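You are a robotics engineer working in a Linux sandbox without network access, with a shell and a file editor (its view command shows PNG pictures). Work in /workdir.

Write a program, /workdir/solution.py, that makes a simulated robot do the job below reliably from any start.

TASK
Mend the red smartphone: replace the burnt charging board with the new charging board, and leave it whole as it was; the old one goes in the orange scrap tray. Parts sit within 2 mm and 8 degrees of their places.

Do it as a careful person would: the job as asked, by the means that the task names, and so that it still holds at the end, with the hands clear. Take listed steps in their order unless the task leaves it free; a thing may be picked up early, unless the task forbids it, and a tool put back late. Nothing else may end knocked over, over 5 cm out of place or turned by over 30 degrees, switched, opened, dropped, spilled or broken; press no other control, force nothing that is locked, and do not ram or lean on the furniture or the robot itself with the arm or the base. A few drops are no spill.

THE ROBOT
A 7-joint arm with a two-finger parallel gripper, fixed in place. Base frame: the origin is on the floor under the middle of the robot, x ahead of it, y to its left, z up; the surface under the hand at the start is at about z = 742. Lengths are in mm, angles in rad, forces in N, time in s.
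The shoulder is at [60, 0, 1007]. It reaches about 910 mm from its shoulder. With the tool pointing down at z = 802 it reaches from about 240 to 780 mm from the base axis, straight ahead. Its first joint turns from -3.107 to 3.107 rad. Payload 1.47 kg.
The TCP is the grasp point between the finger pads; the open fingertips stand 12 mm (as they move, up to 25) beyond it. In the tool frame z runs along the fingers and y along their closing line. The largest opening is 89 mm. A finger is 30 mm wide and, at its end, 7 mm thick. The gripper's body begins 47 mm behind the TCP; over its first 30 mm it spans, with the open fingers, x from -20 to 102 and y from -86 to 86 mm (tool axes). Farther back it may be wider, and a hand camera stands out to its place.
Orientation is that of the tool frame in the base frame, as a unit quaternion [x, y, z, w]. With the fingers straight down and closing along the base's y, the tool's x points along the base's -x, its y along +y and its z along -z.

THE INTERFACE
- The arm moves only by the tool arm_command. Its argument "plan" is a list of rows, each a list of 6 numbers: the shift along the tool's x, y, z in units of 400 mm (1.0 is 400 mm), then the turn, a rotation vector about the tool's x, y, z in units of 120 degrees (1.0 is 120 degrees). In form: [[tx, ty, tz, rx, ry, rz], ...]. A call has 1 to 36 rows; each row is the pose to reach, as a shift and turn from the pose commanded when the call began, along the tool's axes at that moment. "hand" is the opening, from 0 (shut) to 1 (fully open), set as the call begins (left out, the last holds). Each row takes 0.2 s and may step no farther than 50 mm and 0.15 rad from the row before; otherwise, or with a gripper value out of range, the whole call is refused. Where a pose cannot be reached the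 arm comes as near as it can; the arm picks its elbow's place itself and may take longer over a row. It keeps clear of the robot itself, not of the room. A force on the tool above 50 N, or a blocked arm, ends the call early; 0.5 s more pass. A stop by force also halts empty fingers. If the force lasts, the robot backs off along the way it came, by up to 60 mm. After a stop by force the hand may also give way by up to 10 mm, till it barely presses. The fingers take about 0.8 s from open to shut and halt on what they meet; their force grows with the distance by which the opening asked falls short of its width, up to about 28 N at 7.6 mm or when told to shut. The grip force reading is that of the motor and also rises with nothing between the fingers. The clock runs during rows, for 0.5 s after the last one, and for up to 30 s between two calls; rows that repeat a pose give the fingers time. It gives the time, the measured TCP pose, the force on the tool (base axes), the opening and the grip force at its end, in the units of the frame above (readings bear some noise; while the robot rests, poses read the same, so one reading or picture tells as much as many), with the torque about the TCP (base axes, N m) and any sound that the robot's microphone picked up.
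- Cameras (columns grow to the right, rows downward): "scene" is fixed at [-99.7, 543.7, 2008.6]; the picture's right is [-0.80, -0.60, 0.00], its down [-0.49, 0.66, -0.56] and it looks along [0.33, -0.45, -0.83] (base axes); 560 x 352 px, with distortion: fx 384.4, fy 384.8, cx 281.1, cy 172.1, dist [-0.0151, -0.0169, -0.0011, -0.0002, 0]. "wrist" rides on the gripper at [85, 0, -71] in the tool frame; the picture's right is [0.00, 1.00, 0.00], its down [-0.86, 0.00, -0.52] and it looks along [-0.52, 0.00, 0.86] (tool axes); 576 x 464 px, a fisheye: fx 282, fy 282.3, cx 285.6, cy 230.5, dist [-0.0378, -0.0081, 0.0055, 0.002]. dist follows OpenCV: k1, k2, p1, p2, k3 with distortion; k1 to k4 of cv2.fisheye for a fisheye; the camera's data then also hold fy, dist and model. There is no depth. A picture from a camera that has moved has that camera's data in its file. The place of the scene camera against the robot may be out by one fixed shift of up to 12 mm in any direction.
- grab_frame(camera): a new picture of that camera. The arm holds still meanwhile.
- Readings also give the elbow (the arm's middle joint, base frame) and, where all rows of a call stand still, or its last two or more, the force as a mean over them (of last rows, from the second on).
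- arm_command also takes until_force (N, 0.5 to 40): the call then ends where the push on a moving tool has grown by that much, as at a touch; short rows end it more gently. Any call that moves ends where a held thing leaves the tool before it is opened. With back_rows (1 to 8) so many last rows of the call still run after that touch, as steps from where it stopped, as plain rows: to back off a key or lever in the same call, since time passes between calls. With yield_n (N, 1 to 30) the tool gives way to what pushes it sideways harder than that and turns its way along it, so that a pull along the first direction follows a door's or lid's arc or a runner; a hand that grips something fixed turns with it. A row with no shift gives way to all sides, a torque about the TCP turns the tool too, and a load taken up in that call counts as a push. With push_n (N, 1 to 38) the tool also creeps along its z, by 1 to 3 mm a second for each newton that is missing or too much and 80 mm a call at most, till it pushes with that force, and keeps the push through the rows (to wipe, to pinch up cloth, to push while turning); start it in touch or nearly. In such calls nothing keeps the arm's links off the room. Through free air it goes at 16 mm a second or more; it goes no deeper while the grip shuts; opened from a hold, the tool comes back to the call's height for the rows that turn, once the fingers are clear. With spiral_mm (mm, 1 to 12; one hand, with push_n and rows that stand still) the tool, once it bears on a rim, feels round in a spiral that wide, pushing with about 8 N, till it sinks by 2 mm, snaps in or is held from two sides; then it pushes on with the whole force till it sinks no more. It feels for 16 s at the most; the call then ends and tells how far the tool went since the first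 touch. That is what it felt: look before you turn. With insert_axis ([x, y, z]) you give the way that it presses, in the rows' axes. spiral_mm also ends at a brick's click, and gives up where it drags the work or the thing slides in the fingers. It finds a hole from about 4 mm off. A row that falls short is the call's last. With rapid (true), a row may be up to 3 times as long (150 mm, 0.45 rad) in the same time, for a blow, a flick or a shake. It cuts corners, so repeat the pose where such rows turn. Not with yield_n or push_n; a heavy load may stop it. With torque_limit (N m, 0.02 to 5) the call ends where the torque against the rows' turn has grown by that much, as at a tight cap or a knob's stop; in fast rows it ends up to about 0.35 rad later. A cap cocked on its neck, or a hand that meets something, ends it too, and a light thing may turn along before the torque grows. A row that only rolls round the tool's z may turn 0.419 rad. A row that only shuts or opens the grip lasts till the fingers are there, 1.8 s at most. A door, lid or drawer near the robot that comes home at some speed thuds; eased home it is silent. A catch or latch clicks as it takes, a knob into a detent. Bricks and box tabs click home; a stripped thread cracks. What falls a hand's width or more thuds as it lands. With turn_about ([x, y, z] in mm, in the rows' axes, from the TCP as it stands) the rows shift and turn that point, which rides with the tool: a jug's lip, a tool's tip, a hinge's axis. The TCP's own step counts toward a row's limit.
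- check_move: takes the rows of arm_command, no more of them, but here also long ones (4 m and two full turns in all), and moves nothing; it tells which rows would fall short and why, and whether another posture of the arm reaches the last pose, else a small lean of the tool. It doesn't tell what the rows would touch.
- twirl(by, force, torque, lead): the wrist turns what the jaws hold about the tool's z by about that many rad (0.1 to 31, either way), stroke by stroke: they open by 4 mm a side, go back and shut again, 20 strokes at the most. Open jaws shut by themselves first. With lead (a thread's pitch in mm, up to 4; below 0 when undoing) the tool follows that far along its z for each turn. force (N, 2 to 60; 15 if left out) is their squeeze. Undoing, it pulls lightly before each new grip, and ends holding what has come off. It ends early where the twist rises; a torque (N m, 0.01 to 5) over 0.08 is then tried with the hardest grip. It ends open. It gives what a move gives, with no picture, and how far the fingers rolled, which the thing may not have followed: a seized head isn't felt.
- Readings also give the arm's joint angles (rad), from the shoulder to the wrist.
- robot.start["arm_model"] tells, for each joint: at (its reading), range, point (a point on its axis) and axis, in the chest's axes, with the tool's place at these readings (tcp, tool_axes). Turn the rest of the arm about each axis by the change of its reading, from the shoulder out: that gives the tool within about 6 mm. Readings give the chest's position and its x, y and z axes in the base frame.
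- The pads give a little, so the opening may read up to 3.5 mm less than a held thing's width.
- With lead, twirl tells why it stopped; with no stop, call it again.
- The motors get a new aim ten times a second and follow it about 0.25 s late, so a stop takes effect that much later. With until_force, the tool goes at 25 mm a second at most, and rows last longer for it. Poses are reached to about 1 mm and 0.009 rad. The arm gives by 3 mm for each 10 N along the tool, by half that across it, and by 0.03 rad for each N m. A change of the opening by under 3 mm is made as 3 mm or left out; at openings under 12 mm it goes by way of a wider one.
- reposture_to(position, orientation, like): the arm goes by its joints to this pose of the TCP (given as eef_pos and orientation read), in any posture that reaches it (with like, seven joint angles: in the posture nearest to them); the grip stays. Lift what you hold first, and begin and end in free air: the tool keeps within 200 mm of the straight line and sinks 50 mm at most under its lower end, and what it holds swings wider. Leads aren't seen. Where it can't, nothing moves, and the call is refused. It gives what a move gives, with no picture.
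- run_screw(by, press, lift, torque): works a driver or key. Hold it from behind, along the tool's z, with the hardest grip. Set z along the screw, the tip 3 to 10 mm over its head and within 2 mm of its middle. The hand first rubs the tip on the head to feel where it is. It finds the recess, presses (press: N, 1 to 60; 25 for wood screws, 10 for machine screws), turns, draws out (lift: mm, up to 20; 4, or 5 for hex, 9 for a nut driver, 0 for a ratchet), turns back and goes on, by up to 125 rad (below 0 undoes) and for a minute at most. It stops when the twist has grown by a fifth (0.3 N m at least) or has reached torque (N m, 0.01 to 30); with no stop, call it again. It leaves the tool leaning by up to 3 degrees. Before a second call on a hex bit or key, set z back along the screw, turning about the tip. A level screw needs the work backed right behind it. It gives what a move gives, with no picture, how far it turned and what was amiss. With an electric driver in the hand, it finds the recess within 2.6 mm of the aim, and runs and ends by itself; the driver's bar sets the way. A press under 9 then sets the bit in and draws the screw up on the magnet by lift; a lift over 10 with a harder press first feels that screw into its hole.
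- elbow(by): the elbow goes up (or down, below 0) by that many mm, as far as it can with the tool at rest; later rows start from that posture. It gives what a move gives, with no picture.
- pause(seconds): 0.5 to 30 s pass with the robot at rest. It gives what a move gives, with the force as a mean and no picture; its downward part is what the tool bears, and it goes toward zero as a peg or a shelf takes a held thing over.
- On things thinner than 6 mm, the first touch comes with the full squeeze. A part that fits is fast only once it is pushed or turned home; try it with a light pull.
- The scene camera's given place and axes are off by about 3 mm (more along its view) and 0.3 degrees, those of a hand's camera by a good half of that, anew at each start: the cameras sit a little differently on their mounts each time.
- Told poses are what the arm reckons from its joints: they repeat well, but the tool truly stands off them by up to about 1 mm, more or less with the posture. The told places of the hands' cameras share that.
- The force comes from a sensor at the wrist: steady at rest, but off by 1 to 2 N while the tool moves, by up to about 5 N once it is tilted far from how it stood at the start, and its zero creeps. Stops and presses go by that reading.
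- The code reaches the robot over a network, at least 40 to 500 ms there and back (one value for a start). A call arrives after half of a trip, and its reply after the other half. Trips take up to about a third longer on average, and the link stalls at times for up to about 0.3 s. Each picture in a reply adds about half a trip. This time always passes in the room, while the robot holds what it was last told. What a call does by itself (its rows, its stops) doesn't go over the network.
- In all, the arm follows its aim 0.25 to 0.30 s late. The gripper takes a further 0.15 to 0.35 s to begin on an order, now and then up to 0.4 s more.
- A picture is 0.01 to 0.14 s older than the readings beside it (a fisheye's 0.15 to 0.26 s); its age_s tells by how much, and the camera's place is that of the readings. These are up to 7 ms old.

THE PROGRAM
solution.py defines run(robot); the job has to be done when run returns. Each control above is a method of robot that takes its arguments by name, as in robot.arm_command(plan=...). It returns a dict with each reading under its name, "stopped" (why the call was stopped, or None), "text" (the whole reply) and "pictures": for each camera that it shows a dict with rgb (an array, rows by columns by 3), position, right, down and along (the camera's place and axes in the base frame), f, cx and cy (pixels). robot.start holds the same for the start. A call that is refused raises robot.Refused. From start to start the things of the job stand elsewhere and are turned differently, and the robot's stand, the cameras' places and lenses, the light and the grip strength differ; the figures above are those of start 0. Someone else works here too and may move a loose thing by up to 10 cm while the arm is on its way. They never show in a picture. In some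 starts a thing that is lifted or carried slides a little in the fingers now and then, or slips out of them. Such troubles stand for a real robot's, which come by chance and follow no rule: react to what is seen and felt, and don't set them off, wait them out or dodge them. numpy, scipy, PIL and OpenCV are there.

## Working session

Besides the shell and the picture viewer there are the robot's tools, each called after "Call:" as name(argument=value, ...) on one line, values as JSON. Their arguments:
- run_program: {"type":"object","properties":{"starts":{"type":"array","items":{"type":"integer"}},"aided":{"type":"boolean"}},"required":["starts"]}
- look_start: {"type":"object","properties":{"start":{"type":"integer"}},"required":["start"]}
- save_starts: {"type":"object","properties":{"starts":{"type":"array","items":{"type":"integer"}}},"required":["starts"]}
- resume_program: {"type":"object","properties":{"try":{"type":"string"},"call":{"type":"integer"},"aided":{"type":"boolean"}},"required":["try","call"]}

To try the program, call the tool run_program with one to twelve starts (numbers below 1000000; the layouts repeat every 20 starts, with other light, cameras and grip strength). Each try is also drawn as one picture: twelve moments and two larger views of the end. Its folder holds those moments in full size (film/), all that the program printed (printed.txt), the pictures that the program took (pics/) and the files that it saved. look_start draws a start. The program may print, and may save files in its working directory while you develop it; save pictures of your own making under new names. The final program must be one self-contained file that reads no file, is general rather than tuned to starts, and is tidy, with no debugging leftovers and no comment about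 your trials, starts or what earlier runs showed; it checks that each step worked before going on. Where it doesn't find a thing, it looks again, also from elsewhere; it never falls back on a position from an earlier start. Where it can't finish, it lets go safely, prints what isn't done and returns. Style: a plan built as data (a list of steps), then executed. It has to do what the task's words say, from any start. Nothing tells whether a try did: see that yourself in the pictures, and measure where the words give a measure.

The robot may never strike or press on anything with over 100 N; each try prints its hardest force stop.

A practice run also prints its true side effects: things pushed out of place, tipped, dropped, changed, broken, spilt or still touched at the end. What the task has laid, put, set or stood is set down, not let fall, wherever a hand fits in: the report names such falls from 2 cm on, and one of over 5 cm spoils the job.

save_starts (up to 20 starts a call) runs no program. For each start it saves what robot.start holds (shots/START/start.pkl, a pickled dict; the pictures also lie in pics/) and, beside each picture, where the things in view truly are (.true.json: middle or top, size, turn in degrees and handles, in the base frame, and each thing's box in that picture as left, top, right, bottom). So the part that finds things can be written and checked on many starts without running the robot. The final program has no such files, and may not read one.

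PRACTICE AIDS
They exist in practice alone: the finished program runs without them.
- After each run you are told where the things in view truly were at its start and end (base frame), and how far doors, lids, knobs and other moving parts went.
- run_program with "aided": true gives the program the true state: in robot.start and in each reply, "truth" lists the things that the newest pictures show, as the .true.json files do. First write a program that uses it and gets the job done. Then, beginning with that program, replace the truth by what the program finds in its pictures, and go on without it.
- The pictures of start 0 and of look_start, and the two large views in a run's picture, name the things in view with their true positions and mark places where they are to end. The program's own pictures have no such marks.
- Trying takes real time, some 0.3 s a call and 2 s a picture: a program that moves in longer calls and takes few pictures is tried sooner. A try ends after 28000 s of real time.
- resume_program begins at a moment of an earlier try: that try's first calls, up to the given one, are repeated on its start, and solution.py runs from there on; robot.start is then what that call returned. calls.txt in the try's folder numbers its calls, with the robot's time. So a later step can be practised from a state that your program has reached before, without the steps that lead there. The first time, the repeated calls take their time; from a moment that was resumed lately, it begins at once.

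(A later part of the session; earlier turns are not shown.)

```bash
cd /workdir && sed -n 1,560p solution.py
```

```text
"""Replace the burnt charging board of the red smartphone in the repair jig.

Lengths are in mm, forces in N and angles in degrees unless they are called rad.
Poses are 4 x 4 matrices in the base frame.
"""
from dataclasses import dataclass, field
from functools import partial
from itertools import product

import cv2
import numpy as np
from numpy.linalg import inv, norm
from scipy.optimize import least_squares
from scipy.spatial.transform import Rotation


class Trouble(Exception):
    """A step did not work."""


class Lost(Trouble):
    """A thing can't be found."""


class Dropped(Trouble):
    """The part is no longer between the fingers."""


# ---------------------------------------------------------------- geometry

DOWN = np.diag([-1.0, 1.0, -1.0, 1.0])  # fingers down, closing along y


def frame(x=0.0, y=0.0, z=0.0, yaw=0.0, pitch=0.0, roll=0.0):
    pose = np.eye(4)
    pose[:3, :3] = Rotation.from_euler("ZYX", [yaw, pitch, roll], degrees=True).as_matrix()
    pose[:3, 3] = x, y, z
    return pose


def twist(vector):
    """The pose of a shift followed by a rotation vector in rad; several rows give several poses."""
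    pose = np.tile(np.eye(4), (*vector.shape[:-1], 1, 1))
    pose[..., :3, 3], pose[..., :3, :3] = vector[..., :3], Rotation.from_rotvec(vector[..., 3:]).as_matrix()
    return pose


def offset(start, end):
    """The shift and rotation vector that lead from one pose to another, in the first one's axes."""
    step = inv(start) @ end
    return np.r_[step[:3, 3], Rotation.from_matrix(step[:3, :3]).as_rotvec()]


def carry(pose, points):
    """Points of a frame in the axes that its pose is given in; several poses give several sets."""
    shift = pose[:3, 3] if pose.ndim == 2 else pose[:, None, :3, 3]
    return np.asarray(points, float) @ pose[..., :3, :3].swapaxes(-1, -2) + shift


def raised(pose, by):
    return frame(z=by) @ pose


def at_height(pose, z):
    return raised(pose, z - pose[2, 3])


def heading(pose):
    return np.degrees(np.arctan2(-pose[0, 1], pose[1, 1]))


def wrap(angle):
    return (angle + 180.0) % 360.0 - 180.0


def level(pose, z=None):
    return frame(pose[0, 3], pose[1, 3], pose[2, 3] if z is None else z, heading(pose))


def lean(pose):
    return np.degrees(np.arccos(np.clip(pose[2, 2], -1.0, 1.0)))


def inside(points, pose, half):
    """Which points lie over a rectangle of that half size round a pose."""
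    return np.all(abs(carry(inv(level(pose)), points)[..., :2]) < half, axis=-1)


def within(pose, other, half):
    return bool(inside(pose[:3, 3], other, half))


# ---------------------------------------------------------------- the arm

FULL_OPENING = 89.0
POSTURE = [0.7, 0.0, 0.0, 1.9, 0.0, 1.25, -2.4]  # elbow up, far from the joints' limits
SHOULDER = np.array([60.0, 0.0, 1007.0])


def finger_reach(opening):
    """How far the fingertips stand beyond the TCP."""
    return float(np.interp(opening, [0, 15, 25, 40, 52, 62, 75, 89],
                           [24.0, 25.1, 25.2, 24.1, 22.5, 20.6, 17.2, 12.2]))


def bearing(pose):
    x, y, _ = pose[:3, 3] - SHOULDER
    return np.degrees(np.arctan2(y, x))


def wrist_turn(pose):
    """The last joint's angle in the working posture, with the sign of the heading."""
    return wrap(heading(pose) - bearing(pose) + 180.0)


def overreach(pose):
    """By how much a pose with the fingers about down lies beyond the stretched arm."""
    x, y, z = carry(pose, (0, 0, -270)) - SHOULDER
    return np.hypot(x, y) - 76 - np.sqrt(636 ** 2 - z ** 2)


def reachable(pose):
    return overreach(pose) < 0 and abs(wrist_turn(pose)) < 169


def inward(pose, by):
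    way = np.radians(bearing(pose))
    return frame(-by * np.cos(way), -by * np.sin(way)) @ pose


def drawn_in(pose):
    """The pose, brought toward the robot as far as its reach asks."""
    return inward(pose, max(0.0, overreach(pose) + 8))


def pressing(pose, depth):
    """The aim that presses straight down at a pose, given that the arm yields outward as well as upward."""
    return inward(raised(pose, -depth), 0.28 * depth)


def told_pose(reply):
    pose = frame(*reply["eef_pos"])
    pose[:3, :3] = Rotation.from_quat(reply["orientation"]).as_matrix()
    return pose


class Arm:
    """Moves to absolute poses, keeping track of the commanded pose that rows are relative to."""

    def __init__(self, robot):
        self.robot = robot
        self.sounds = ""
        self.load = None  # the width of what the fingers hold
        self._read(robot.start)
        self.aim = self.pose

    def _read(self, reply):
        self.pose = told_pose(reply)
        self.force = np.array(reply.get("mean force", reply["ft_force"]), float)
        self.width = reply["width"]
        self.stopped = reply["stopped"] or ""
        self.touched = "as was asked" in self.stopped
        self.sounds += " ".join(line for line in reply["text"].split("\n") if "heard" in line)

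    def _call(self, control, **arguments):
        try:
            self._read(control(**arguments))
        except self.robot.Refused as refusal:
            raise Trouble(f"a move was refused: {refusal}")

    @property
    def latched(self):
        """Whether the last that was heard of a catch is that it took."""
        return self.sounds.rfind("snap") > self.sounds.rfind("pop")

    @property
    def lowest(self):
        """The height of the fingertips' lowest corner."""
        return carry(self.pose, [(x, 0, finger_reach(self.width)) for x in (-15, 15)])[:, 2].min()

    def _path(self, goals, step):
        """Poses no farther apart than a row allows; the heading keeps within the wrist's range."""
        path, here = [], self.aim
        for goal in goals:
            turn = wrist_turn(goal) + bearing(goal) - wrist_turn(here) - bearing(here)
            lean = offset(frame(yaw=turn) @ here, goal)[3:]
            shift = goal[:3, 3] - here[:3, 3]
            count = int(max(norm(shift) / step, (abs(np.radians(turn)) + norm(lean)) / 0.14)) + 1
            for share in np.arange(1, count + 1) / count:
                pose = frame(yaw=share * turn) @ here @ twist(np.r_[0, 0, 0, share * lean])
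                pose[:3, 3] = here[:3, 3] + share * shift
                path.append(pose)
            here = goal
        return path

    def _send(self, path, **options):
        start = self.aim
        scale = [400.0] * 3 + [np.radians(120.0)] * 3
        self._call(self.robot.arm_command, plan=[(offset(start, pose) / scale).tolist() for pose in path], **options)
        self.aim = self.pose if self.stopped else path[-1]
        if self.touched:
            way = offset(start, path[-1])
            self.aim = start @ twist(way * (offset(start, self.pose)[:3] @ way[:3]) / (way[:3] @ way[:3]))
        if self.load is not None and ("left the tool" in self.stopped or self.width < self.load - 2.5):
            self.load = None
            raise Dropped("it slipped out of the fingers")
        if self.stopped and not self.touched and "left the tool" not in self.stopped:
            raise Trouble("the arm was stopped by something in its way")

    def drive(self, *goals, step=1.5, rest=0, **options):
        """Takes the aim through the poses in straight lines; the tool may bear on something meanwhile."""
        path = self._path(goals, step)
        path += path[-1:] * rest
        while path:
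            turned = [abs(wrist_turn(pose) - wrist_turn(self.aim)) for pose in path[:36]]
            count = int(np.sum(np.maximum.accumulate(turned) < 120))
            self._send(path[:count], **options)
            if self.touched:
                return
            path = self._path(goals[-1:], step) if self.stopped else path[count:]

    def move(self, *goals, step=40.0, rest=0, opening=None):
        """Goes through the poses in free air, and sets the reckoned aim right by where the tool arrives."""
        options = {} if opening is None else {"hand": min(opening / FULL_OPENING, 1.0)}
        for _ in range(2):
            self.drive(*goals, step=step, rest=rest, **options)
            error = offset(self.aim, self.pose)
            if norm(error[:3]) < 3.0 + norm(self.force) and norm(error[3:]) < 0.05:
                if norm(self.force) < 2.5:
                    self.aim = self.aim @ twist(error * (0.25 if norm(error[:3]) < 1.3 else 1.0))
                return
            if norm(self.force) > 8:
                raise Trouble("something is in the hand's way")
            self.aim, goals = self.pose, goals[-1:]
        raise Trouble("a pose is out of reach")

    def settle(self, goal, sideways=0.5, upright=0.3):
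        """Goes to a pose, and hops up and back until it has landed close to it."""
        self.move(goal, step=4)
        for _ in range(5):
            miss = self.pose[:3, 3] - goal[:3, 3]
            if norm(miss[:2]) < sideways and abs(miss[2]) < upright:
                return
            self.move(raised(goal, 2.0), goal)

    def touch(self, depth, along_fingers=False):
        """Sinks by that much at most, until it bears lightly on something; tells whether it does."""
        idle, goal = self.force[2], self.aim @ frame(z=depth) if along_fingers else raised(self.aim, -depth)
        for _ in range(12):
            if self.aim[2, 3] < goal[2, 3] + 0.5:
                break
            self.drive(goal, until_force=2.5)
            if self.touched:
                self.drive(pressing(self.aim, 1.6), rest=2)
                if self.force[2] - idle > 1.3 or self.pose[2, 3] - self.aim[2, 3] > 1.1:
                    return True
        return False

    def lower(self, depth):
        """Sinks briskly by that much, unless it bumps into something."""
        if depth > 0:
            self.drive(raised(self.aim, -depth), step=4, until_force=5)

    def slide(self, goal):
        """Goes across to a pose, bearing lightly all the way on what is under it."""
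        self.drive(goal, step=max(2.0, norm(offset(self.aim, goal)[:3]) / 30), rest=2, push_n=3)
        self.aim = self.pose

    def ease(self):
        """Stays where it is and all but stops pushing."""
        self.drive(raised(self.pose, -0.4), step=3, rest=1)

    def jaws(self, opening):
        self.load = None
        self._send([self.aim] * 6, hand=float(np.clip(opening / FULL_OPENING, 0.0, 1.0)))

    def reposture(self, goal):
        turn = Rotation.from_matrix(goal[:3, :3]).as_quat()
        self._call(self.robot.reposture_to, position=goal[:3, 3].tolist(), orientation=turn.tolist(), like=POSTURE)
        self.aim = self.pose


# ---------------------------------------------------------------- pictures

def camera_mount(start):
    """The pose of the hand's camera in the tool frame, as it is told."""
    data = start["pictures"]["wrist"]
    camera = frame(*data["position"])
    camera[:3, :3] = Rotation.from_matrix(np.column_stack([data["right"], data["down"], data["along"]])).as_matrix()
    return inv(told_pose(start)) @ camera


class Picture:
    """A fisheye picture of the hand's camera, taken at a pose of the tool."""

    def __init__(self, data, tool, mount):
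        self.data, self.tool, self.mount = data, tool, mount
        self.rgb = np.asarray(data["rgb"], np.float32)

    @property
    def pose(self):
        return self.tool @ self.mount

    def project(self, points):
        pose = self.pose
        local = (np.asarray(points, float) - pose[:3, 3]) @ pose[:3, :3]
        radius = np.maximum(norm(local[..., :2], axis=-1), 1e-9)
        angle = np.arctan2(radius, local[..., 2])
        bent = angle * np.polyval(np.r_[self.data["dist"][3::-1], 1.0], angle ** 2)
        flat = local[..., :2] * (bent / radius)[..., None]
        return flat * [self.data["f"], self.data["fy"]] + [self.data["cx"], self.data["cy"]]

    def sample(self, image, points):
        pixels = self.project(points).astype(np.float32)
        return cv2.remap(image, pixels[..., 0], pixels[..., 1], cv2.INTER_LINEAR)


def grid(pose, half_x, half_y, cell):
    """Points on a frame's xy plane: columns run along its x, rows along its y."""
    xs, ys = (np.arange(-round(half / cell), round(half / cell) + 1) * cell for half in (half_x, half_y))
    x, y = np.meshgrid(xs, ys)
    return carry(pose, np.dstack([x, y, np.zeros_like(x)]))


# The jig's frame: on the mat, under the middle of the phone, x toward the phone's top.
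SCREWS = [((x, y, 10.0), 3.9) for x in (-73.9, 73.9) for y in (-33.05, 33.05)]
SCREWS += [((x, 0.0, 23.4), 2.6) for x in (-69.4, 69.4)]


def find_screw(picture, place, radius):
    """The pixel of a bright screw head near that place, or None."""
    cell = 0.2
    points = grid(frame(*place), 11, 11, cell)
    bright = cv2.GaussianBlur(picture.sample(picture.rgb, points).min(axis=2), (0, 0), 1)
    high, low = bright[30:-30, 30:-30].max(), np.percentile(bright, 40)
    if high < 1.5 * low + 15:
        return None
    count, labels, stats, _ = cv2.connectedComponentsWithStats(np.uint8(bright > (high + low) / 2))
    for label in range(1, count):
        sides = stats[label, 2:4] * cell
        middle = points[labels == label].mean(axis=0)
        is_round = np.all(abs(sides - 2 * radius) < 1.2) and stats[label, 4] * cell ** 2 > 0.62 * sides.prod()
        if is_round and norm(middle - place) < 6:
            return picture.project(middle)
    return None


def calibrate(pictures, jig):
    """The camera's mount and the jig's pose that fit the screws seen in several pictures."""
    told = pictures[0].mount

    def apply(values):
        for picture in pictures:
            picture.mount = told @ twist(values[:6])
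        return jig @ frame(values[6], values[7], 0.0, values[8])

    def residuals(values, sights):
        pose = apply(values)
        misses = [picture.project(carry(pose, screw)) - pixel for picture, screw, pixel in sights]
        return np.concatenate(misses + [values[:3] * 0.15, values[3:6] * 80.0])

    values = np.zeros(9)
    for _ in range(3):
        pose = apply(values)
        sights = [(picture, screw, find_screw(picture, carry(pose, screw), radius))
                  for picture in pictures for screw, radius in SCREWS]
        sights = [sight for sight in sights if sight[2] is not None]
        if len(sights) < 4:
            break
        values = least_squares(residuals, values, args=(sights,), loss="soft_l1", f_scale=0.4,
                               x_scale=[1, 1, 1, 0.01, 0.01, 0.01, 1, 1, 1]).x
    if len(sights) < 2 * len(pictures) or np.median(abs(residuals(values, sights))) > 0.7:
        raise Trouble("the jig's screws are not where they should be")
    return told @ twist(values[:6]), apply(values)


# ---------------------------------------------------------------- what things look like

GREEN, GREY, BLACK = (70, 125, 85), (135, 130, 122), (45, 44, 44)
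WHITE, BEIGE, SLATE = (185, 180, 172), (165, 145, 115), (75, 78, 82)
RED, ORANGE, BLUE, PRINT = (135, 48, 56), (185, 105, 40), (45, 85, 140), (105, 102, 97)
FAR_ABOVE = np.array([0.01, 0.01, 1e4])


class Shape:
    """Coloured boxes (x from, to, y from, to, z from, to); the origin is in the middle of the underside."""

    def __init__(self, *boxes):
        spans = np.array([box[:6] for box in boxes], float)
        self.low, self.high = spans[:, 0::2], spans[:, 1::2]
        self.colours = np.array([box[6] for box in boxes], float)
        self.half = np.maximum(-self.low, self.high).max(axis=0)[:2]
        self.height = self.high[:, 2].max()
        self.corners = np.array(list(product((-1, 1), (-1, 1), (0, 1)))) * np.r_[self.half, self.height]
        self.middle = frame(*(self.low[0] + self.high[0])[:2] / 2, self.height / 2)  # of its first box, the body

    def padded(self, by):
        return Shape((*np.ravel([-self.half - by, self.half + by], "F"), -by, self.height + by, BLACK))

    def cast(self, eye, points):
        """For the rays from the eye through the points: whether they hit, and the colour there."""
        with np.errstate(divide="ignore", invalid="ignore"):
            rate = 1.0 / (points - eye)[..., None, :]
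            first, second = (self.low - eye) * rate, (self.high - eye) * rate
        enter, leave = np.minimum(first, second), np.maximum(first, second).min(axis=-1)
        depth = enter.max(axis=-1)
        on_top = enter[..., 2] == depth
        depth[(depth > leave) | (leave < 0)] = np.inf
        box = depth.argmin(axis=-1)
        shade = np.where(np.take_along_axis(on_top, box[..., None], -1), 1.0, 0.55)
        return np.isfinite(depth.min(axis=-1)), self.colours[box] * shade

    def relief(self, points, margin=0.0):
        """The height of its top at the points' x and y, or minus infinity beside it."""
        flat = points[..., None, :2]
        over = np.all((flat > self.low[:, :2] - margin) & (flat < self.high[:, :2] + margin), axis=-1)
        return np.where(over, self.high[:, 2], -np.inf).max(axis=-1)

    def paint(self, eye, points, ground):
        hit, colour = self.cast(eye, points)
        return np.where(hit[..., None], colour, ground)

    def hull(self):
        """Points all over the tops of its boxes, and under them in its underside."""
        points = [(x, y, z) for low, high in zip(self.low, self.high) for z in (0, high[2])
                  for x, y in product(*(np.linspace(a, b, int((b - a) / 2.5) + 2) for a, b in zip(low[:2], high[:2])))]
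        return np.array(points)

    def outlines(self):
        """Points along the upper and lower rims of the boxes, and the rims' directions."""
        points, ways = [], []
        for low, high in zip(self.low, self.high):
            for along in (0, 1):
                length = high[along] - low[along]
                count = int(np.clip(length / 1.2, 2, 24))
                for side in (low, high):
                    for z in [high[2]] + [low[2]] * bool(high[2] - low[2] > 0.5):
                        rim = np.tile([side[0], side[1], z], (count, 1))
                        rim[:, along] = low[along] + length * np.linspace(0.15, 0.85, count)
                        points.append(rim)
                        ways.append(np.tile(np.eye(3)[along], (count, 1)))
        return np.vstack(points), np.vstack(ways)


COVER_BOXES = [(-62.7, 62.7, -29.8, 29.8, 0.0, 7.6, RED),
               (43.8, 54.4, 11.0, 21.4, 7.9, 8.0, WHITE),
               (46.0, 52.3, 13.0, 19.4, 8.0, 8.05, BLACK)]
COVER = Shape(*COVER_BOXES)
BOTTOM_COVER = Shape((-12.3, 12.3, -27.5, 27.5, 3.5, 5.0, WHITE),
                     (-7.9, -0.2, -15.5, 0.1, 5.0, 5.05, PRINT),
                     (-4.2, 2.7, 15.0, 22.1, 5.0, 5.05, PRINT))
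BATTERY = Shape((-24.3, 33.2, -25.0, 25.0, 0.0, 4.5, SLATE),
                (-33.6, -24.3, 6.3, 14.9, 4.4, 4.6, ORANGE),
                (-28.0, -25.7, -4.2, 6.3, 4.3, 4.5, WHITE),
                (-18.0, -9.5, 9.5, 18.5, 4.5, 4.55, GREY))
SPEAKER = Shape((-7.4, 7.4, -9.6, 9.6, 0.0, 3.5, BLACK),
                (-3.4, 5.3, -7.5, 7.5, 3.5, 3.6, WHITE),
                (-7.0, -4.7, -6.9, 6.9, 3.5, 3.6, (190, 70, 65)))


def board_shape(laminate, end_block, socket):
    return Shape((-8.3, 8.3, -25.0, 25.0, 0.0, 1.7, laminate),
                 (-7.9, 7.7, -25.0, -18.5, 1.7, 5.0, end_block),
                 (-7.9, 7.7, 18.5, 25.0, 1.7, 5.0, BLACK),
                 (-7.8, -1.6, 6.3, 14.9, 1.7, 4.6, socket[0]),
                 (4.1, 8.3, 6.4, 15.0, 1.7, 3.4, socket[1]))


NEW_BOARD = board_shape((68, 108, 70), BEIGE, (WHITE, WHITE))
BURNT_BOARD = board_shape((45, 55, 42), (70, 48, 32), ((70, 48, 32), BLACK))
TRAY = Shape((-54.0, 54.0, -41.5, 41.5, 3.0, 19.0, ORANGE))
CLOSED_JIG = Shape((-82.0, 82.0, -41.0, 41.0, 0.0, 9.0, BLACK),
                   (-76.0, 76.0, -15.5, 15.5, 9.0, 22.5, BLUE),
                   *[(*box[:4], box[4] + 23.0, box[5] + 23.0, box[6]) for box in COVER_BOXES])
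OPEN_JIG = Shape((-82.0, 82.0, -41.0, 41.0, 0.0, 9.0, BLACK),
                 (-76.0, 76.0, -15.5, 15.5, 9.0, 23.3, BLUE),
                 (-62.7, 62.7, -29.8, 29.8, 15.0, 23.3, GREY),
                 (25.0, 59.0, -25.0, 25.0, 23.3, 28.0, BEIGE),  # the main board; the rest are fences round the bays
                 *[(x, x + 3.0, -27.0, 27.0, 23.3, 24.7, WHITE) for x in (-60.6, -40.0, 22.0)],
                 *[(-60.0, 60.0, y, y + 1.6, 23.3, 24.7, WHITE) for y in (-27.0, 25.4)])
TRAY_WALLS = Shape((-55.0, 55.0, -42.5, 42.5, 0.0, 4.0, ORANGE),
                   *[(x, x + 4.0, -42.5, 42.5, 0.0, 20.0, ORANGE) for x in (-55.0, 51.0)],
                   *[(-55.0, 55.0, y, y + 4.0, 0.0, 20.0, ORANGE) for y in (-42.5, 38.5)])


class View(Picture):
    """A picture in which the gripper's own pixels are known."""

    def __init__(self, data, tool, mount, opening):
        super().__init__(data, tool, mount)
        self.tips = tool @ frame(z=finger_reach(opening))
        self.hues = hues(self.rgb)
        inner = opening / 2 - 1.0
        boxes = [(-16, 16, inner, inner + 9, -60, 0, BLACK), (-18, 18, inner + 6, inner + 24, -60, -14, BLACK),
                 (-22, 22, inner + 6, 100, -70, -40, BLACK)]
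        self.fingers = Shape(*boxes, *[(x0, x1, -y1, -y0, z0, z1, c) for x0, x1, y0, y1, z0, z1, c in boxes])

    def eye(self, pose):
        return carry(inv(pose), self.pose[:3, 3])

    def shows(self, points):
        pixels = self.project(points)
        inside = norm(pixels - [self.data["cx"], self.data["cy"]], axis=-1) < 0.98 * self.data["f"]
        inside &= (pixels[..., 1] > 2) & (pixels[..., 1] < self.data["cy"] + 0.55 * self.data["f"])
        return inside & ~self.fingers.cast(self.eye(self.tips), carry(inv(self.tips), points))[0]


def hues(rgb):
    """Brightness and two hues; the hues weigh more, since shade and sheen leave them alone."""
    return np.float32(rgb) @ np.float32([[0.2, 1, 0], [0.2, -1, -1], [0.2, 0, 1]])


def tones(rgb):
    """The same on a scale on which exposure and colour cast are mere offsets."""
    return hues(np.log(np.float32(rgb) + 12))


def likeness(view, shape, pose, ground=GREEN):
    """How well the picture agrees with the shape as it would look there: 1 at best, 0 where it is mostly hidden."""
    cell = max(0.5, shape.half.max() / 50)
    local = grid(frame(z=shape.height), *(shape.half + 3), cell)
    points = carry(pose, local)
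    hit, colour = shape.cast(view.eye(pose), local)
    near = cv2.distanceTransform(np.uint8(~hit), cv2.DIST_L2, 3) * cell < 2.5
    shown = view.shows(points) & near
    if shown.sum() < 0.45 * near.sum():
        return 0.0
    expected = cv2.GaussianBlur(np.where(hit[..., None], colour, ground), (0, 0), 1)
    a, b = (tone - tone.mean(axis=0) for tone in (tones(expected)[shown], tones(view.sample(view.rgb, points))[shown]))
    return float(2 * (a * b).sum() / (a * a + b * b).sum())


def likeness_map(image, template):
    """The same measure for each place of a template in an image."""
    height, width = template.shape[:2]
    spread = (cv2.blur(image ** 2, (width, height)) - cv2.blur(image, (width, height)) ** 2).sum(axis=2)
    spread = spread[height // 2:-(height // 2), width // 2:-(width // 2)] + template.var(axis=(0, 1)).sum()
    return 2 * cv2.matchTemplate(image, template, cv2.TM_CCOEFF) / (width * height * spread)


def search(view, shape, around, radius, turn=180.0, ground=GREEN, margin=3.0):
    """The best few (likeness, pose) of a shape that lies flat within a radius and a turn of a pose."""
    cell = float(np.clip(shape.half.max() / 30, 0.6, 2.5))
    local = grid(frame(z=shape.height), *(shape.half + margin), cell)
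    template = tones(cv2.GaussianBlur(shape.paint(FAR_ABOVE, local, ground), (0, 0), 1))
    reach = radius + norm(shape.half + margin)
    points = grid(around @ frame(z=shape.height), reach, reach, cell)
    image = tones(view.sample(view.rgb, points))
    hidden = cv2.resize(np.float32(~view.shows(points[::3, ::3])), image.shape[1::-1])
    image = np.dstack([image, hidden])
    middle = np.array(image.shape[:2]) // 2
    found = []
    for yaw in np.arange(-turn, turn + 1e-6, 5.0):
        warp = cv2.getRotationMatrix2D(middle.tolist(), yaw, 1.0)
        turned = cv2.warpAffine(image, warp, image.shape[1::-1], borderMode=cv2.BORDER_REPLICATE)
        scores = likeness_map(np.ascontiguousarray(turned[..., :3]), template)
        rows, columns = np.ogrid[:scores.shape[0], :scores.shape[1]]
        x, y = (columns - scores.shape[1] // 2) * cell, (rows - scores.shape[0] // 2) * cell
        covered = cv2.blur(turned[..., 3], template.shape[1::-1])
        top, left = np.array(template.shape[:2]) // 2
```

```bash
cd /workdir && sed -n 560,1100p solution.py
```

```text
        top, left = np.array(template.shape[:2]) // 2
        scores[(np.hypot(x, y) > radius) | (covered[top:-top, left:-left] > 0.3)] = 0
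        row, column = np.unravel_index(scores.argmax(), scores.shape)
        found.append((float(scores[row, column]), around @ frame(yaw=yaw) @ frame(x[0, column], y[row, 0])))
    best = []
    for score, pose in sorted(found, key=lambda item: -item[0]):
        if all(np.any(abs(offset(other, pose)) > [8, 8, 8, 1, 1, 0.6]) for _, other in best):
            best.append((score, pose))
    return best[:3]


def edge_scores(view, shape, pose, steps, width, ground):
    """How strongly the picture shows the shape's edges, for each of some small steps from a pose."""
    points, ways = shape.outlines()
    eye = view.eye(pose)
    across = np.cross(ways, points - eye)
    across /= norm(across, axis=1, keepdims=True)
    contrast = hues(shape.paint(eye, points + 0.2 * across, ground) - shape.paint(eye, points - 0.2 * across, ground))
    strength = norm(contrast, axis=1)
    use = (strength > 18) & view.shows(carry(pose, points + across)) & view.shows(carry(pose, points - across))
    if not use.any():
        return np.zeros(len(steps))
    points, across, contrast = points[use], across[use], contrast[use] / np.maximum(strength[use, None], 45)
    pixels = view.project(carry(pose, points))
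    probe = view.project(carry(pose, points + width * across)) - pixels
    probe *= np.maximum(1.0, 0.9 / norm(probe, axis=1, keepdims=True))
    slopes = np.array([view.project(carry(pose @ twist(1e-3 * axis), points)) - pixels for axis in np.eye(6)]) / 1e-3
    moved = pixels + np.tensordot(steps, slopes, 1)
    ahead, behind = (cv2.remap(view.hues, np.float32(moved + sign * probe), None, cv2.INTER_CUBIC) for sign in (1, -1))
    return np.einsum("spc,pc->s", ahead - behind, contrast)


def fit(views, shape, pose, shift=(2.5, 2.5, 0.0), turn=(0.0, 0.0, 4.0), ground=GREEN):
    """The pose near the given one at which the shape's edges lie best on the pictures' edges."""
    random = np.random.default_rng(0)
    spread = np.r_[shift, np.radians(turn)]
    for _ in range(11):
        steps = random.uniform(-1, 1, (400, 6)) * spread
        width = min(0.3 * spread[:3].max(), 1.5)
        scores = sum(edge_scores(view, shape, pose, steps, width, ground) for view in views)
        pose = pose @ twist(steps[np.argsort(scores)[-4:]].mean(axis=0))
        spread = spread * 0.65
    return pose


# ---------------------------------------------------------------- things that lie anyhow

HALF_TURNS = np.array([frame(), frame(yaw=180), frame(pitch=180), frame(roll=180)])
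LIES = np.array([frame(), frame(pitch=90), frame(roll=90)])  # on a face, or on either kind of edge
CUBE = np.array(list(product([-1, *np.linspace(-0.85, 0.85, 7), 1], repeat=3)))  # a lattice through a box


class Clues:
    """What speaks for a shape in a picture, whatever it lies on: edges along its body's, and its colours within."""

    def __init__(self, view, shape, place, reach):
        self.cell, self.eye = max(0.5, reach / 250), view.pose[:3, 3]
        self.points = grid(frame(*place[:3, 3]), reach, reach, self.cell)
        self.shown = cv2.resize(np.float32(view.shows(self.points[::3, ::3])), self.points.shape[:2])
        self.image = cv2.GaussianBlur(tones(view.sample(view.rgb, self.points)), (0, 0), 1)
        down, right = np.gradient(self.image, axis=(0, 1))
        strongest = cv2.dilate((right ** 2 + down ** 2).sum(axis=2), np.ones((5, 5))) + 0.03 ** 2
        # An edge is a complex number of twice its angle; faint ones count almost as much as strong ones.
        edges = ((down - 1j * right) ** 2).sum(axis=2) * self.shown / strongest
        self.edges = np.float32(np.dstack([edges.real, edges.imag]))

        size, outer = shape.high[0] - shape.low[0], abs(CUBE) == 1
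        body, normals = shape.low[0] + size * (CUBE + 1) / 2, CUBE * outer
        body[:, 2] += (shape.relief(body, 0.7) - shape.high[0, 2]) * (CUBE[:, 2] + 1) / 2
        on_face, on_edge = outer.sum(axis=1) == 1, outer.sum(axis=1) == 2
        self.areas = normals[on_face] * size[2] / size / 49
        # Each point has the colour of the box that it lies on, or else that of the body.
        near = np.all((body[on_face, None] > shape.low - 0.7) & (body[on_face, None] < shape.high + 0.7), axis=-1)
        near[self.areas[:, 2] < 0, 1:] = False
        self.tones = tones(shape.colours[(near * np.arange(len(shape.colours))).max(axis=1)])
        self.body_tone = tones(shape.colours[0])
        self.skin, self.rims = (carry(inv(shape.middle), body[which]) for which in (on_face, on_edge))
        self.ways, self.sides = ~outer[on_edge] * size / 7, normals[on_edge]

    def _pixels(self, poses, points):
        rays, corner = carry(poses, points) - self.eye, self.points[0, 0] - self.eye
        return np.float32((rays[..., :2] * (corner[2] / rays[..., 2:]) - corner[:2]) / self.cell)

    def _match(self, pixels, expected):
        miss = cv2.remap(self.image, pixels, None, cv2.INTER_LINEAR) - expected
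        return np.exp(-miss ** 2 @ np.float32([1.5, 8, 8]))

    def skin_tones(self, pose):
        return cv2.remap(self.image, self._pixels(pose[None], self.skin), None, cv2.INTER_LINEAR)[0]

    def weigh(self, poses, blur):
        """The merit of each pose of the shape's middle: up to 1 for the outline and 0.6 for the colours."""
        sight = (inv(poses) @ np.r_[self.eye, 1])[:, :3]
        sight /= norm(sight, axis=1, keepdims=True)
        skin, rims, onward, outside = (self._pixels(poses, points) for points in (
            self.skin, self.rims, self.rims + self.ways, self.rims + (2 + blur) * self.sides))
        ways = (onward - rims) @ np.complex64([1, 1j]) + 1e-6
        in_outline = abs(sight @ self.sides.T) < abs(sight) @ abs(self.sides.T) - 1e-9
        edges = cv2.GaussianBlur(self.edges, (0, 0), blur / self.cell) * float(np.hypot(1, blur / self.cell))
        edges = cv2.remap(edges, rims, None, cv2.INTER_LINEAR) @ np.complex64([1, 1j])
        outline = np.clip((edges * ways.conj() / ways).real, 0, 1) - 0.4 * self._match(outside, self.body_tone)
        outline = np.average(outline, axis=1, weights=abs(ways) * in_outline)
        facing = np.maximum(sight @ self.areas.T, 0) * cv2.remap(self.shown, skin, None, cv2.INTER_LINEAR) + 1e-9
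        colours, size = np.average(self._match(skin, self.tones), axis=1, weights=facing), facing.sum(axis=1)
        return outline * np.minimum(1.4 * colours, 1) * np.minimum(0.3 + 1.4 * size, 1) + (colours - 0.4) * size


def novelty(change, poses, blur):
    """How much more the clues from after a change speak for each pose than those from before."""
    before, after = change
    return after.weigh(poses, blur) - np.maximum(before.weigh(poses, max(blur, 2.5)), 0)


def breed(judge, poses, shape, free, rounds, size):
    """Keeps the best of many poses and varies them in the free directions, less and less; gives the best of all."""
    random = np.random.default_rng(0)
    half = np.r_[shape.half, shape.height / 2]
    scale = free / np.r_[1, 1, 1, np.maximum(np.sqrt(half @ half - half ** 2), 8) / 1.3]
    for step in np.geomspace(3.5, 0.25, rounds) * np.sqrt(half.max() / 25):
        best = poses[np.argsort(-judge(poses, max(0.8 * step, 0.5)))[:int(size * max(0.07 * step, 0.025))]]
        poses = np.resize(best, (size, 4, 4)) @ twist(step * scale * random.normal(size=(size, 6))
                                                      * (random.random((size, 6)) < 0.6))
        poses[::6] = poses[::6] @ random.choice(HALF_TURNS, len(poses[::6]))
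        poses = np.vstack([poses, best])
    return best[0]


def scatter(places, lie, tilt):
    """Poses at the places, turned at random and tilted by about that many rad from a way of lying."""
    random = np.random.default_rng(0)
    tilts = random.normal(size=places.shape) * [tilt, tilt, 0]
    return twist(np.c_[places, tilts]) @ twist(random.random((len(places), 1)) * [0, 0, 0, 0, 0, 2 * np.pi]) @ lie


def turned_up(pictures, shape, place, floor_at):
    """Some (novelty, pose) at which the later of two pictures of the mat seems to show a shape anew."""
    random = np.random.default_rng(0)
    before, after = change = [Clues(view, shape, place, 260) for view in pictures]
    difference = norm(after.image - before.image, axis=2) * after.shown
    points = after.points[difference > 0.06 + 2 * np.median(difference)]
    if len(points) < 20:
        return []
    points = random.choice(points, 10000)
    rays = points - after.eye
    points += rays * ((floor_at(points) + 4 - points[:, 2]) / rays[:, 2])[:, None]
    poses = scatter(points, random.choice(LIES, len(points), p=[0.7, 0.15, 0.15]), 0.1)
    judge = partial(novelty, change)
    merits, found = judge(poses, 0.6 * np.sqrt(shape.half.max())), []
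    while len(found) < 8 and len(poses):
        near = norm(poses[:, :2, 3] - poses[merits.argmax(), :2, 3], axis=1) < shape.half.max() + 5
        found.append(breed(judge, poses[near][np.argsort(-merits[near])[:100]], shape, [1, 1, 0, 1, 1, 1], 8, 150))
        poses, merits = poses[~near], merits[~near]
    return list(zip(judge(np.array(found), 1.0), found))


def locate(views, pictures, shape, place, floor_at, ground):
    """Finds a shape near a place, be it flat on a floor, leaning, overturned or on edge.

    Gives its pose, its merit and likeness in the close views, and its novelty in two pictures from before and after.
    """
    random = np.random.default_rng(0)
    *close, before, after = [Clues(view, shape, place, 1.5 * norm(shape.half) + 30) for view in (*views, *pictures)]
    half, spread = np.r_[shape.half, shape.height / 2], 3 + 0.3 * shape.half.max()

    def judge(poses, blur):
        seen = np.mean([clues.weigh(poses, blur) for clues in close], axis=0)
        body = carry(poses, close[0].rims[::3])
        gap = (body[..., 2] - floor_at(body)).min(axis=1)
        unsound = np.minimum(abs(gap - np.clip(gap, -1, 8)), 10)  # it would be sunk in, or afloat
        astray = np.maximum(norm(poses[:, :2, 3] - place[:2, 3], axis=1) / (1.8 * spread) - 1, 0)
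        return seen + 0.4 * np.clip(novelty((before, after), poses, blur), -0.5, 0.5) - 0.05 * unsound - 0.3 * astray

    found = []
    for lie, tilt in zip([*LIES, frame(), frame()], (0, 0, 0, 0.25, 0.9)):
        poses, loose = scatter(random.normal(place[:3, 3], spread, (2000, 3)), lie, tilt), tilt > 0
        poses[:, 2, 3] = floor_at(poses[:, :3, 3]) + abs(poses[:, 2, :3]) @ half
        poses[:, 2, 3] += 20 * loose * random.random(len(poses)) ** 3
        found.append(breed(judge, poses, shape, [1, 1, loose, loose, loose, 1], 16, 500))
    merits = judge(np.array(found), 0.5)

    def right_way_round(middle, pivot):
        turns = middle @ pivot @ HALF_TURNS @ inv(pivot)
        poses = turns @ inv(shape.middle)
        looks = np.array([np.mean([likeness(view, shape, pose, ground) for view in views]) for pose in poses])
        best = np.argmax(looks + judge(turns, 0.5))
        return poses[best], looks[best]

    in_body = frame(z=(shape.low[0, 2] + shape.high[0, 2] - shape.height) / 2)
    flat, loose = right_way_round(found[0], frame()), right_way_round(found[1 + merits[1:].argmax()], in_body)
    gain = merits[1:].max() - merits[0] + 2 * max(loose[1] - flat[1], -0.03)
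    pose, looks = loose if gain > 0.07 + 2 / half.max() else flat  # things mostly lie flat
    middle = pose @ shape.middle
    changed = np.mean(norm(after.skin_tones(middle) - before.skin_tones(middle), axis=1) > 0.15)
    news = max(novelty((before, after), middle[None], 1.0)[0], changed * (merits.max() - 0.45))
    return pose, merits.max(), looks, news


# ---------------------------------------------------------------- the things of the job

@dataclass
class Part:
    name: str
    shape: Shape
    seat: np.ndarray  # its pose in the jig's frame
    grip: np.ndarray  # the middle of the fingertips' edges, in its own frame
    span: float  # its width between the fingers
    snaps: bool = False
    covers: str = None  # the part that has to be in before it
    seated: bool = True
    pose: np.ndarray = None  # where it was last seen or left
    spot: np.ndarray = None  # a place on the mat that is kept for it
    held: np.ndarray = None  # its pose in the tool frame while it is in the hand
    square: bool = False  # it is held just as its seat needs it
    tried: list = field(default_factory=list)  # poses of the tool that have failed to take it
    before: View = None  # a picture of the mat from before it was last taken

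    @property
    def room(self):
        """Half the size of the place that it needs together with the open fingers."""
        pads = carry(self.grip, [(x, y, 0) for x in (-15, 15) for y in (-self.span / 2 - 12, self.span / 2 + 12)])
        return np.maximum(abs(pads[:, :2]).max(axis=0), self.shape.half)


def phone_parts():
    board_seat, board_grip = frame(-49.0, 0.0, 23.3), frame(z=1.4)
    # The speaker is taken with a lean, so that the fingers clear the board's sockets.
    speaker_grip = frame(0.0, 5.9, 2.3, yaw=-90.0, pitch=7.0)
    parts = [Part("battery cover", COVER, frame(0.0, 0.0, 23.0), frame(z=1.7), 60.0, True, "bottom cover"),
             Part("bottom cover", BOTTOM_COVER, frame(-46.6, 0.0, 25.0), frame(z=0.7), 54.7, True, "battery"),
             Part("battery", BATTERY, frame(-12.0, 0.0, 23.3), frame(4.0, 0.0, 1.4), 50.0, False, "speaker"),
             Part("speaker", SPEAKER, frame(-50.0, -7.0, 25.0), speaker_grip, 14.8, True, "new board"),
             Part("burnt board", BURNT_BOARD, board_seat, board_grip, 50.0),
             Part("new board", NEW_BOARD, board_seat, board_grip, 50.0, seated=False)]
    return {part.name: part for part in parts}


TABLE_Z = 742.0  # roughly; the true height is felt on the phone
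PHONE_TOP, TRAY_FLOOR, CLUTTER = 31.4, 4.0, 7.5  # above the mat
CLEARANCE = 38.0  # things are carried that high: over the phone, yet low enough for a slip to do no harm
LOOKOUTS = [(440, 340), (480, 100), (220, 500), (440, -200), (200, -450)]
OVERVIEWS = [(-20, -140, -90), (-60, 0, -20), (-40, 70, -90), (30, 40, -20), (-90, -110, -45)]
SCREW_VIEWS = [(-70, 0, 68, 0), (-10, 0, 108, 0), (-50, 0, 70, -90), (-10, -20, 108, -90), (-30, 0, 108, -180),
               (-50, 0, 66, 0)]
MAP_HALF, MAP_CELL = np.array([210.0, 270.0]), 2.0


class Bench:
    """What the robot knows of the workplace, and the ways in which it looks at it."""

    def __init__(self, robot):
        self.robot = robot
        self.arm = Arm(robot)
        self.mount = camera_mount(robot.start)
        self.parts = phone_parts()
        self.jig = self.tray = None
        self.cells = self.free = self.bare = None  # points on the mat; which are free now, and which ever were

    @property
    def mat(self):
        return self.jig[2, 3]

    @property
    def in_hand(self):
        return next((part for part in self.parts.values() if part.held is not None), None)

    def lying(self, but):
        """The other parts that lie about loose."""
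        return [part for part in self.parts.values() if part is not but and part.pose is not None and not part.seated]

    # ---- getting about

    def clear(self, tool):
        """Whether the hand keeps off the tall instruments beside the mat and the leaflet behind it."""
        local = inv(self.jig) @ tool
        hand = grid(local @ frame(z=25), 16, 64, 8), grid(local @ frame(41, 0, -47), 63, 90, 9)
        x, y, z = np.vstack([points.reshape(-1, 3) for points in hand]).T
        return not np.any((x > 168 + 0.3 * z) | ((x > 65) & (y < -219) & (z < 108)))

    def either_way(self, tool):
        """The tool's pose or its half turn, which grips alike, or None; the camera keeps to the robot's side."""
        poses = sorted((tool, tool @ frame(yaw=180)), key=lambda pose: abs(wrap(heading(pose) + 40)))
        return next((pose for pose in poses if reachable(pose) and self.clear(pose)), None)

    def travel(self, goal, height=0.0, opening=None):
        """Rises, then goes over to above a pose: to that height above the mat, or as low as is safe."""
        arm, part = self.arm, self.in_hand
        hang = max(26.0, carry(part.held, part.shape.corners)[:, 2].max() if part else 0.0)
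        low = self.mat + CLEARANCE + hang
        if arm.aim[2, 3] < low - 1:
            arm.move(at_height(arm.aim, low), step=12)
        arm.move(drawn_in(at_height(goal, max(low, self.mat + height))), step=22 if part else 40, rest=1,
                 opening=opening)

    def look(self, pose=None):
        if pose is not None:
            self.arm.move(drawn_in(pose), rest=1)
        data = self.robot.grab_frame(camera="wrist")["pictures"]["wrist"]
        view = View(data, self.arm.pose, self.mount, self.arm.width)
        if self.free is not None:
            self.note_free_mat(view)
        return view

    def look_at(self, place, yaw=0.0, beyond=35.0, height=75.0):
        """A picture of a place that is clear of the fingers."""
        yaw = yaw if abs(wrist_turn(frame(*place[:3, 3], yaw))) < 160 else bearing(place) - 25
        tool = frame(*place[:2, 3], self.mat + 64, yaw) @ frame(beyond) @ DOWN
        while not self.clear(tool):
            tool[:2, 3] += 0.1 * (self.jig[:2, 3] - tool[:2, 3])
        self.travel(tool, 0.0 if self.in_hand else height)
        return self.look()

    def look_over(self):
        """A picture of the whole mat, always from the same place."""
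        self.travel(self.jig @ frame(-40, 20, 0, -10) @ DOWN, 225, opening=FULL_OPENING)
        return self.look()

    def overviews(self):
        """Pictures of the mat, one after the other, each from elsewhere; a held part is kept low."""
        height, pitch = (0.0, 0.0) if self.in_hand else (180.0, 12.0)
        if not self.in_hand:
            yield self.look_over()
        for x, y, yaw in OVERVIEWS:
            self.travel(self.jig @ frame(x, y, 0.0, yaw, pitch) @ DOWN, height)
            yield self.look()

    # ---- free places on the mat

    def note_free_mat(self, view):
        ray = self.cells - view.pose[:3, 3]
        shown = view.shows(self.cells) & (norm(ray[..., :2], axis=-1) < -1.1 * ray[..., 2])
        part = self.in_hand
        if part:
            pose = view.tool @ part.held
            shown &= ~part.shape.padded(5).cast(view.eye(pose), carry(inv(pose), self.cells))[0]
        red, green, blue = np.moveaxis(view.sample(cv2.blur(view.rgb, (2, 2)), self.cells), -1, 0)
        self.free[shown] = (green > 1.15 * np.maximum(red, blue))[shown]
        self.bare |= self.free

    def open_mat(self, part):
        """Which cells of the mat are free, or taken by nothing but this part."""
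        hidden = part.held is None and inside(self.cells, part.pose, part.shape.half + 12)
        free = cv2.medianBlur(np.uint8(self.free | (self.bare & hidden)), 3)
        for other in self.lying(but=part):
            free[inside(self.cells, other.pose, other.shape.half)] = 0
        return free

    def room_for(self, part, yaw):
        """For each cell of the mat, how much bare mat would be left round the part, so turned, and the fingers."""
        free = self.open_mat(part)
        for other in self.parts.values():
            place = other.spot if other.seated else other.pose
            if other is not part and place is not None:
                free[inside(self.cells, place, other.room)] = 0
        reach = norm(part.room)
        kernel = inside(grid(np.eye(4), reach, reach, MAP_CELL), frame(yaw=yaw - heading(self.jig)), part.room)
        return cv2.distanceTransform(cv2.erode(free, np.uint8(kernel), borderValue=0), cv2.DIST_L2, 5) * MAP_CELL

    def has_room(self, part, spot):
        cell = norm(self.cells - spot[:3, 3], axis=-1).argmin()
        return self.room_for(part, heading(spot)).flat[cell] >= 3

    def free_spot(self, part, suits=lambda spot: True, near=None, turns=range(-180, 180, 30), ample=16):
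        """A suitable pose on bare mat: near a place, little turned, and with room to spare up to what is ample."""
        near = self.jig @ frame(-40) if near is None else near
        yaws = heading(self.jig) + np.array(turns, float)
        cells = self.cells[::2, ::2]
        room = np.array([self.room_for(part, yaw)[::2, ::2] for yaw in yaws])
        cost = norm(cells - near[:3, 3], axis=-1) - 6 * np.minimum(room, ample) + 0.6 * np.abs(turns)[:, None, None]
        for index in np.argsort(np.where(room >= 4, cost, np.inf), axis=None)[:np.sum(room >= 4)]:
            turn, row, column = np.unravel_index(index, cost.shape)
            spot = frame(*cells[row, column], yaws[turn])
            tool = raised(spot @ part.grip @ DOWN, 22)
            if overreach(tool) < -22 and self.either_way(frame(6, -6) @ tool) is not None and suits(spot):
                return spot
        raise Trouble("there is no free place on the mat")

    def relief(self, but, margin, clutter=0.0):
        """A function for the height of what is known to stand under some points, but for one part.

        Things are taken as wider by a margin, and unknown ones on the mat as standing as high as the clutter.
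        """
        points = grid(self.jig, *MAP_HALF, 1.0)
        heights = self.mat + clutter * cv2.resize(np.float32(~self.bare), points.shape[1::-1]).round()
        things = [(self.jig, OPEN_JIG)] + [(part.pose, part.shape) for part in self.parts.values()
                                           if part is not but and part.pose is not None]
        if self.tray is not None:
            heights[inside(points, self.tray, TRAY.half)] = self.mat
            things.append((self.tray, TRAY_WALLS))
        for pose, shape in things:
            near = inside(points, pose, shape.half + 3)
            top = shape.relief(carry(inv(level(pose)), points[near]), margin)
            heights[near] = np.maximum(heights[near], carry(pose, shape.corners)[:, 2].min() + top)

        def under(places):
            cell = np.clip(carry(inv(self.jig), places)[..., :2] + MAP_HALF, 0, 2 * MAP_HALF).round().astype(int)
            return heights[cell[..., 1], cell[..., 0]]

        return under

    # ---- finding the phone and the tray

    def sight_jig(self):
        """The rough pose of the jig, in which the phone's top points away from the robot, and pictures of it."""
        for index, (x, y) in enumerate(LOOKOUTS):
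            lookout = frame(x, y, TABLE_Z + 270, min(0.0, bearing(frame(x, y)) - 25), 15) @ DOWN
            if index == 0:
                self.arm.reposture(lookout)
            far = self.look(lookout)
            score, jig = search(far, CLOSED_JIG, frame(x + 40, y, TABLE_Z), 260, 85, margin=10)[0]
            if score > 0.6:
                near = self.look(frame(*jig[:3, 3]) @ frame(-50, 0, 190, -10, 10) @ DOWN)
                score, jig = search(near, CLOSED_JIG, jig, 30, 20, margin=10)[0]
                if score > 0.65:
                    return jig, [far, near]
        raise Lost("the red phone is nowhere to be seen")

    def find_jig(self):
        """Finds the closed phone, feels its height and calibrates the camera on the jig's screws."""
        arm = self.arm
        jig, overviews = self.sight_jig()
        arm.move(jig @ frame(-20, 0, PHONE_TOP + 50) @ DOWN, opening=15, rest=1)
        if not arm.touch(45):
            raise Trouble("the phone can't be felt")
        self.jig = at_height(jig, arm.lowest - PHONE_TOP)
        self.travel(arm.aim, 80, opening=FULL_OPENING)
        views = [self.look(self.jig @ frame(*pose) @ DOWN) for pose in SCREW_VIEWS]
        self.mount, self.jig = calibrate(views, fit(views, CLOSED_JIG, self.jig, (5, 5, 0), (0, 0, 4)))
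        for part in self.parts.values():
            part.pose = self.jig @ part.seat if part.seated else None
        self.cells = grid(self.jig, *MAP_HALF, MAP_CELL)
        self.free, self.bare = np.zeros((2, *self.cells.shape[:2]), bool)
        for view in overviews:
            view.mount = self.mount
            self.note_free_mat(view)

    def find_tray(self):
        """Looks for the tray from close by, and all over the mat if it is not where it was."""
        def guesses():
            if self.tray is not None:
                yield self.tray
            for view in self.overviews():
                score, pose = search(view, TRAY, self.jig, 250, 90, margin=8)[0]
                if score > 0.6:
                    yield pose

        for pose in guesses():
            for radius in (110, 30):
                view = self.look_at(pose, beyond=50)
                last, (score, pose) = pose, search(view, TRAY, pose, radius, 90, margin=8)[0]
                if score < 0.6:
                    break
                if norm(offset(last, pose)[:3]) < 25:
                    self.tray = fit([view], TRAY, pose, (7, 7, 0), (0, 0, 6))
                    return
        raise Lost("the scrap tray is nowhere to be seen")

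    # ---- finding parts

    def in_tray(self, pose):
        return self.tray is not None and within(pose, self.tray, TRAY.half - 5)

    def on_jig(self, pose):
        return within(pose, self.jig, CLOSED_JIG.half)

    def ground_at(self, pose):
        return GREY if self.on_jig(pose) else ORANGE if self.in_tray(pose) else GREEN

    def at_seat(self, part, shift, turn):
        miss = offset(self.jig @ part.seat, part.pose)
        return norm(miss[:3]) < shift and norm(miss[3:]) < np.radians(turn)

    def confirm(self, part):
        """Looks whether the part lies flat, face up, about where it was left; gives its pose or None."""
        shape, pose = part.shape, part.pose
        tool = self.either_way(raised(pose @ part.grip @ DOWN, 22))
        view = self.look_at(pose, 0.0 if tool is None else heading(tool), beyond=10, height=0)
        ground = self.ground_at(pose)
        found = fit([view], shape, search(view, shape, pose, 8, 10, ground)[0][1], ground=ground)
        face, back = (likeness(view, shape, found @ shape.middle @ turn @ inv(shape.middle), ground)
                      for turn in HALF_TURNS[::2])
        likely = face > (0.4 if ground == GREY else 0.62) and (ground != GREEN or face > back)
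        return found if likely and norm(offset(pose, found)[:3]) < 5 else None

    def examine(self, part, guess, change):
        """Looks at a place from two sides; gives how far it is to be trusted that the part is there, and its pose."""
        ground = self.ground_at(guess)
        views = [self.look_at(guess, yaw) for yaw in (0, -90)]
        pose, merit, looks, news = locate(views, change, part.shape, guess, self.relief(part, -2.0), ground)
        # A plain back looks like many things, so its looks count only where the part is known to have been.
        known = lean(pose) < 45 or (part.pose is not None and within(pose, part.pose, 8))
        trust = merit + 0.3 * looks if news > 0.12 or (known and looks > 0.6) else 0.0
        return trust, fit(views, part.shape, pose, ground=ground) if lean(pose) < 1 else pose

    def sightings(self, part, view):
        """Some (likeness, pose) at which a picture seems to show the part's face, on the mat or in the tray."""
        found = search(view, part.shape, self.jig, 260)
        if self.tray is not None:
            found += search(view, part.shape, raised(self.tray, TRAY_FLOOR), 50, ground=ORANGE)
        return [(score, pose) for score, pose in found
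                if score > 0.45 and not any(within(pose, other.pose, other.shape.half) for other in self.lying(part))]

    def seek(self, part):
        """The pose of a part that is not as it was left; the mat is looked over from one place after another."""
        change = None
        for view in self.overviews():
            guesses = self.sightings(part, view)
            if change is None:
                change = part.before or view, view
                guesses += turned_up(change, part.shape, self.jig, self.relief(part, 4.0))
            if part.pose is not None:
                guesses = [(score - 0.001 * norm(offset(pose, part.pose)[:3]), pose) for score, pose in guesses]
                guesses += [(0.3, part.pose)] * (view is change[1])
            seen = []
            for score, guess in sorted(guesses, key=lambda item: -item[0])[:5]:
                if score > 0.05 and not any(within(guess, pose, 6) or trust > 0.95 for trust, pose in seen):
                    seen.append(self.examine(part, guess, change))
            trust, pose = max(seen, key=lambda item: item[0], default=(0.0, None))
            if trust > 0.5:
                return pose
        raise Lost(f"the {part.name} is nowhere to be seen")

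    def find(self, part):
        """Brings the pose of a part up to date."""
        pose = self.confirm(part) if part.pose is not None and lean(part.pose) < 1 else None
        part.pose = self.seek(part) if pose is None else pose
        part.seated = self.at_seat(part, 3.0 if part.snaps else 1.8, 5)


# ---------------------------------------------------------------- taking hold

LEAST_HOLD = 2.3  # the rounded fingertips squeeze out what they overlap by less than this


@dataclass
class Grip:
    tool: np.ndarray
    span: float
    opening: float  # of the fingers on their way down
    depth: float  # by which the fingers overlap the part
    merit: float
```

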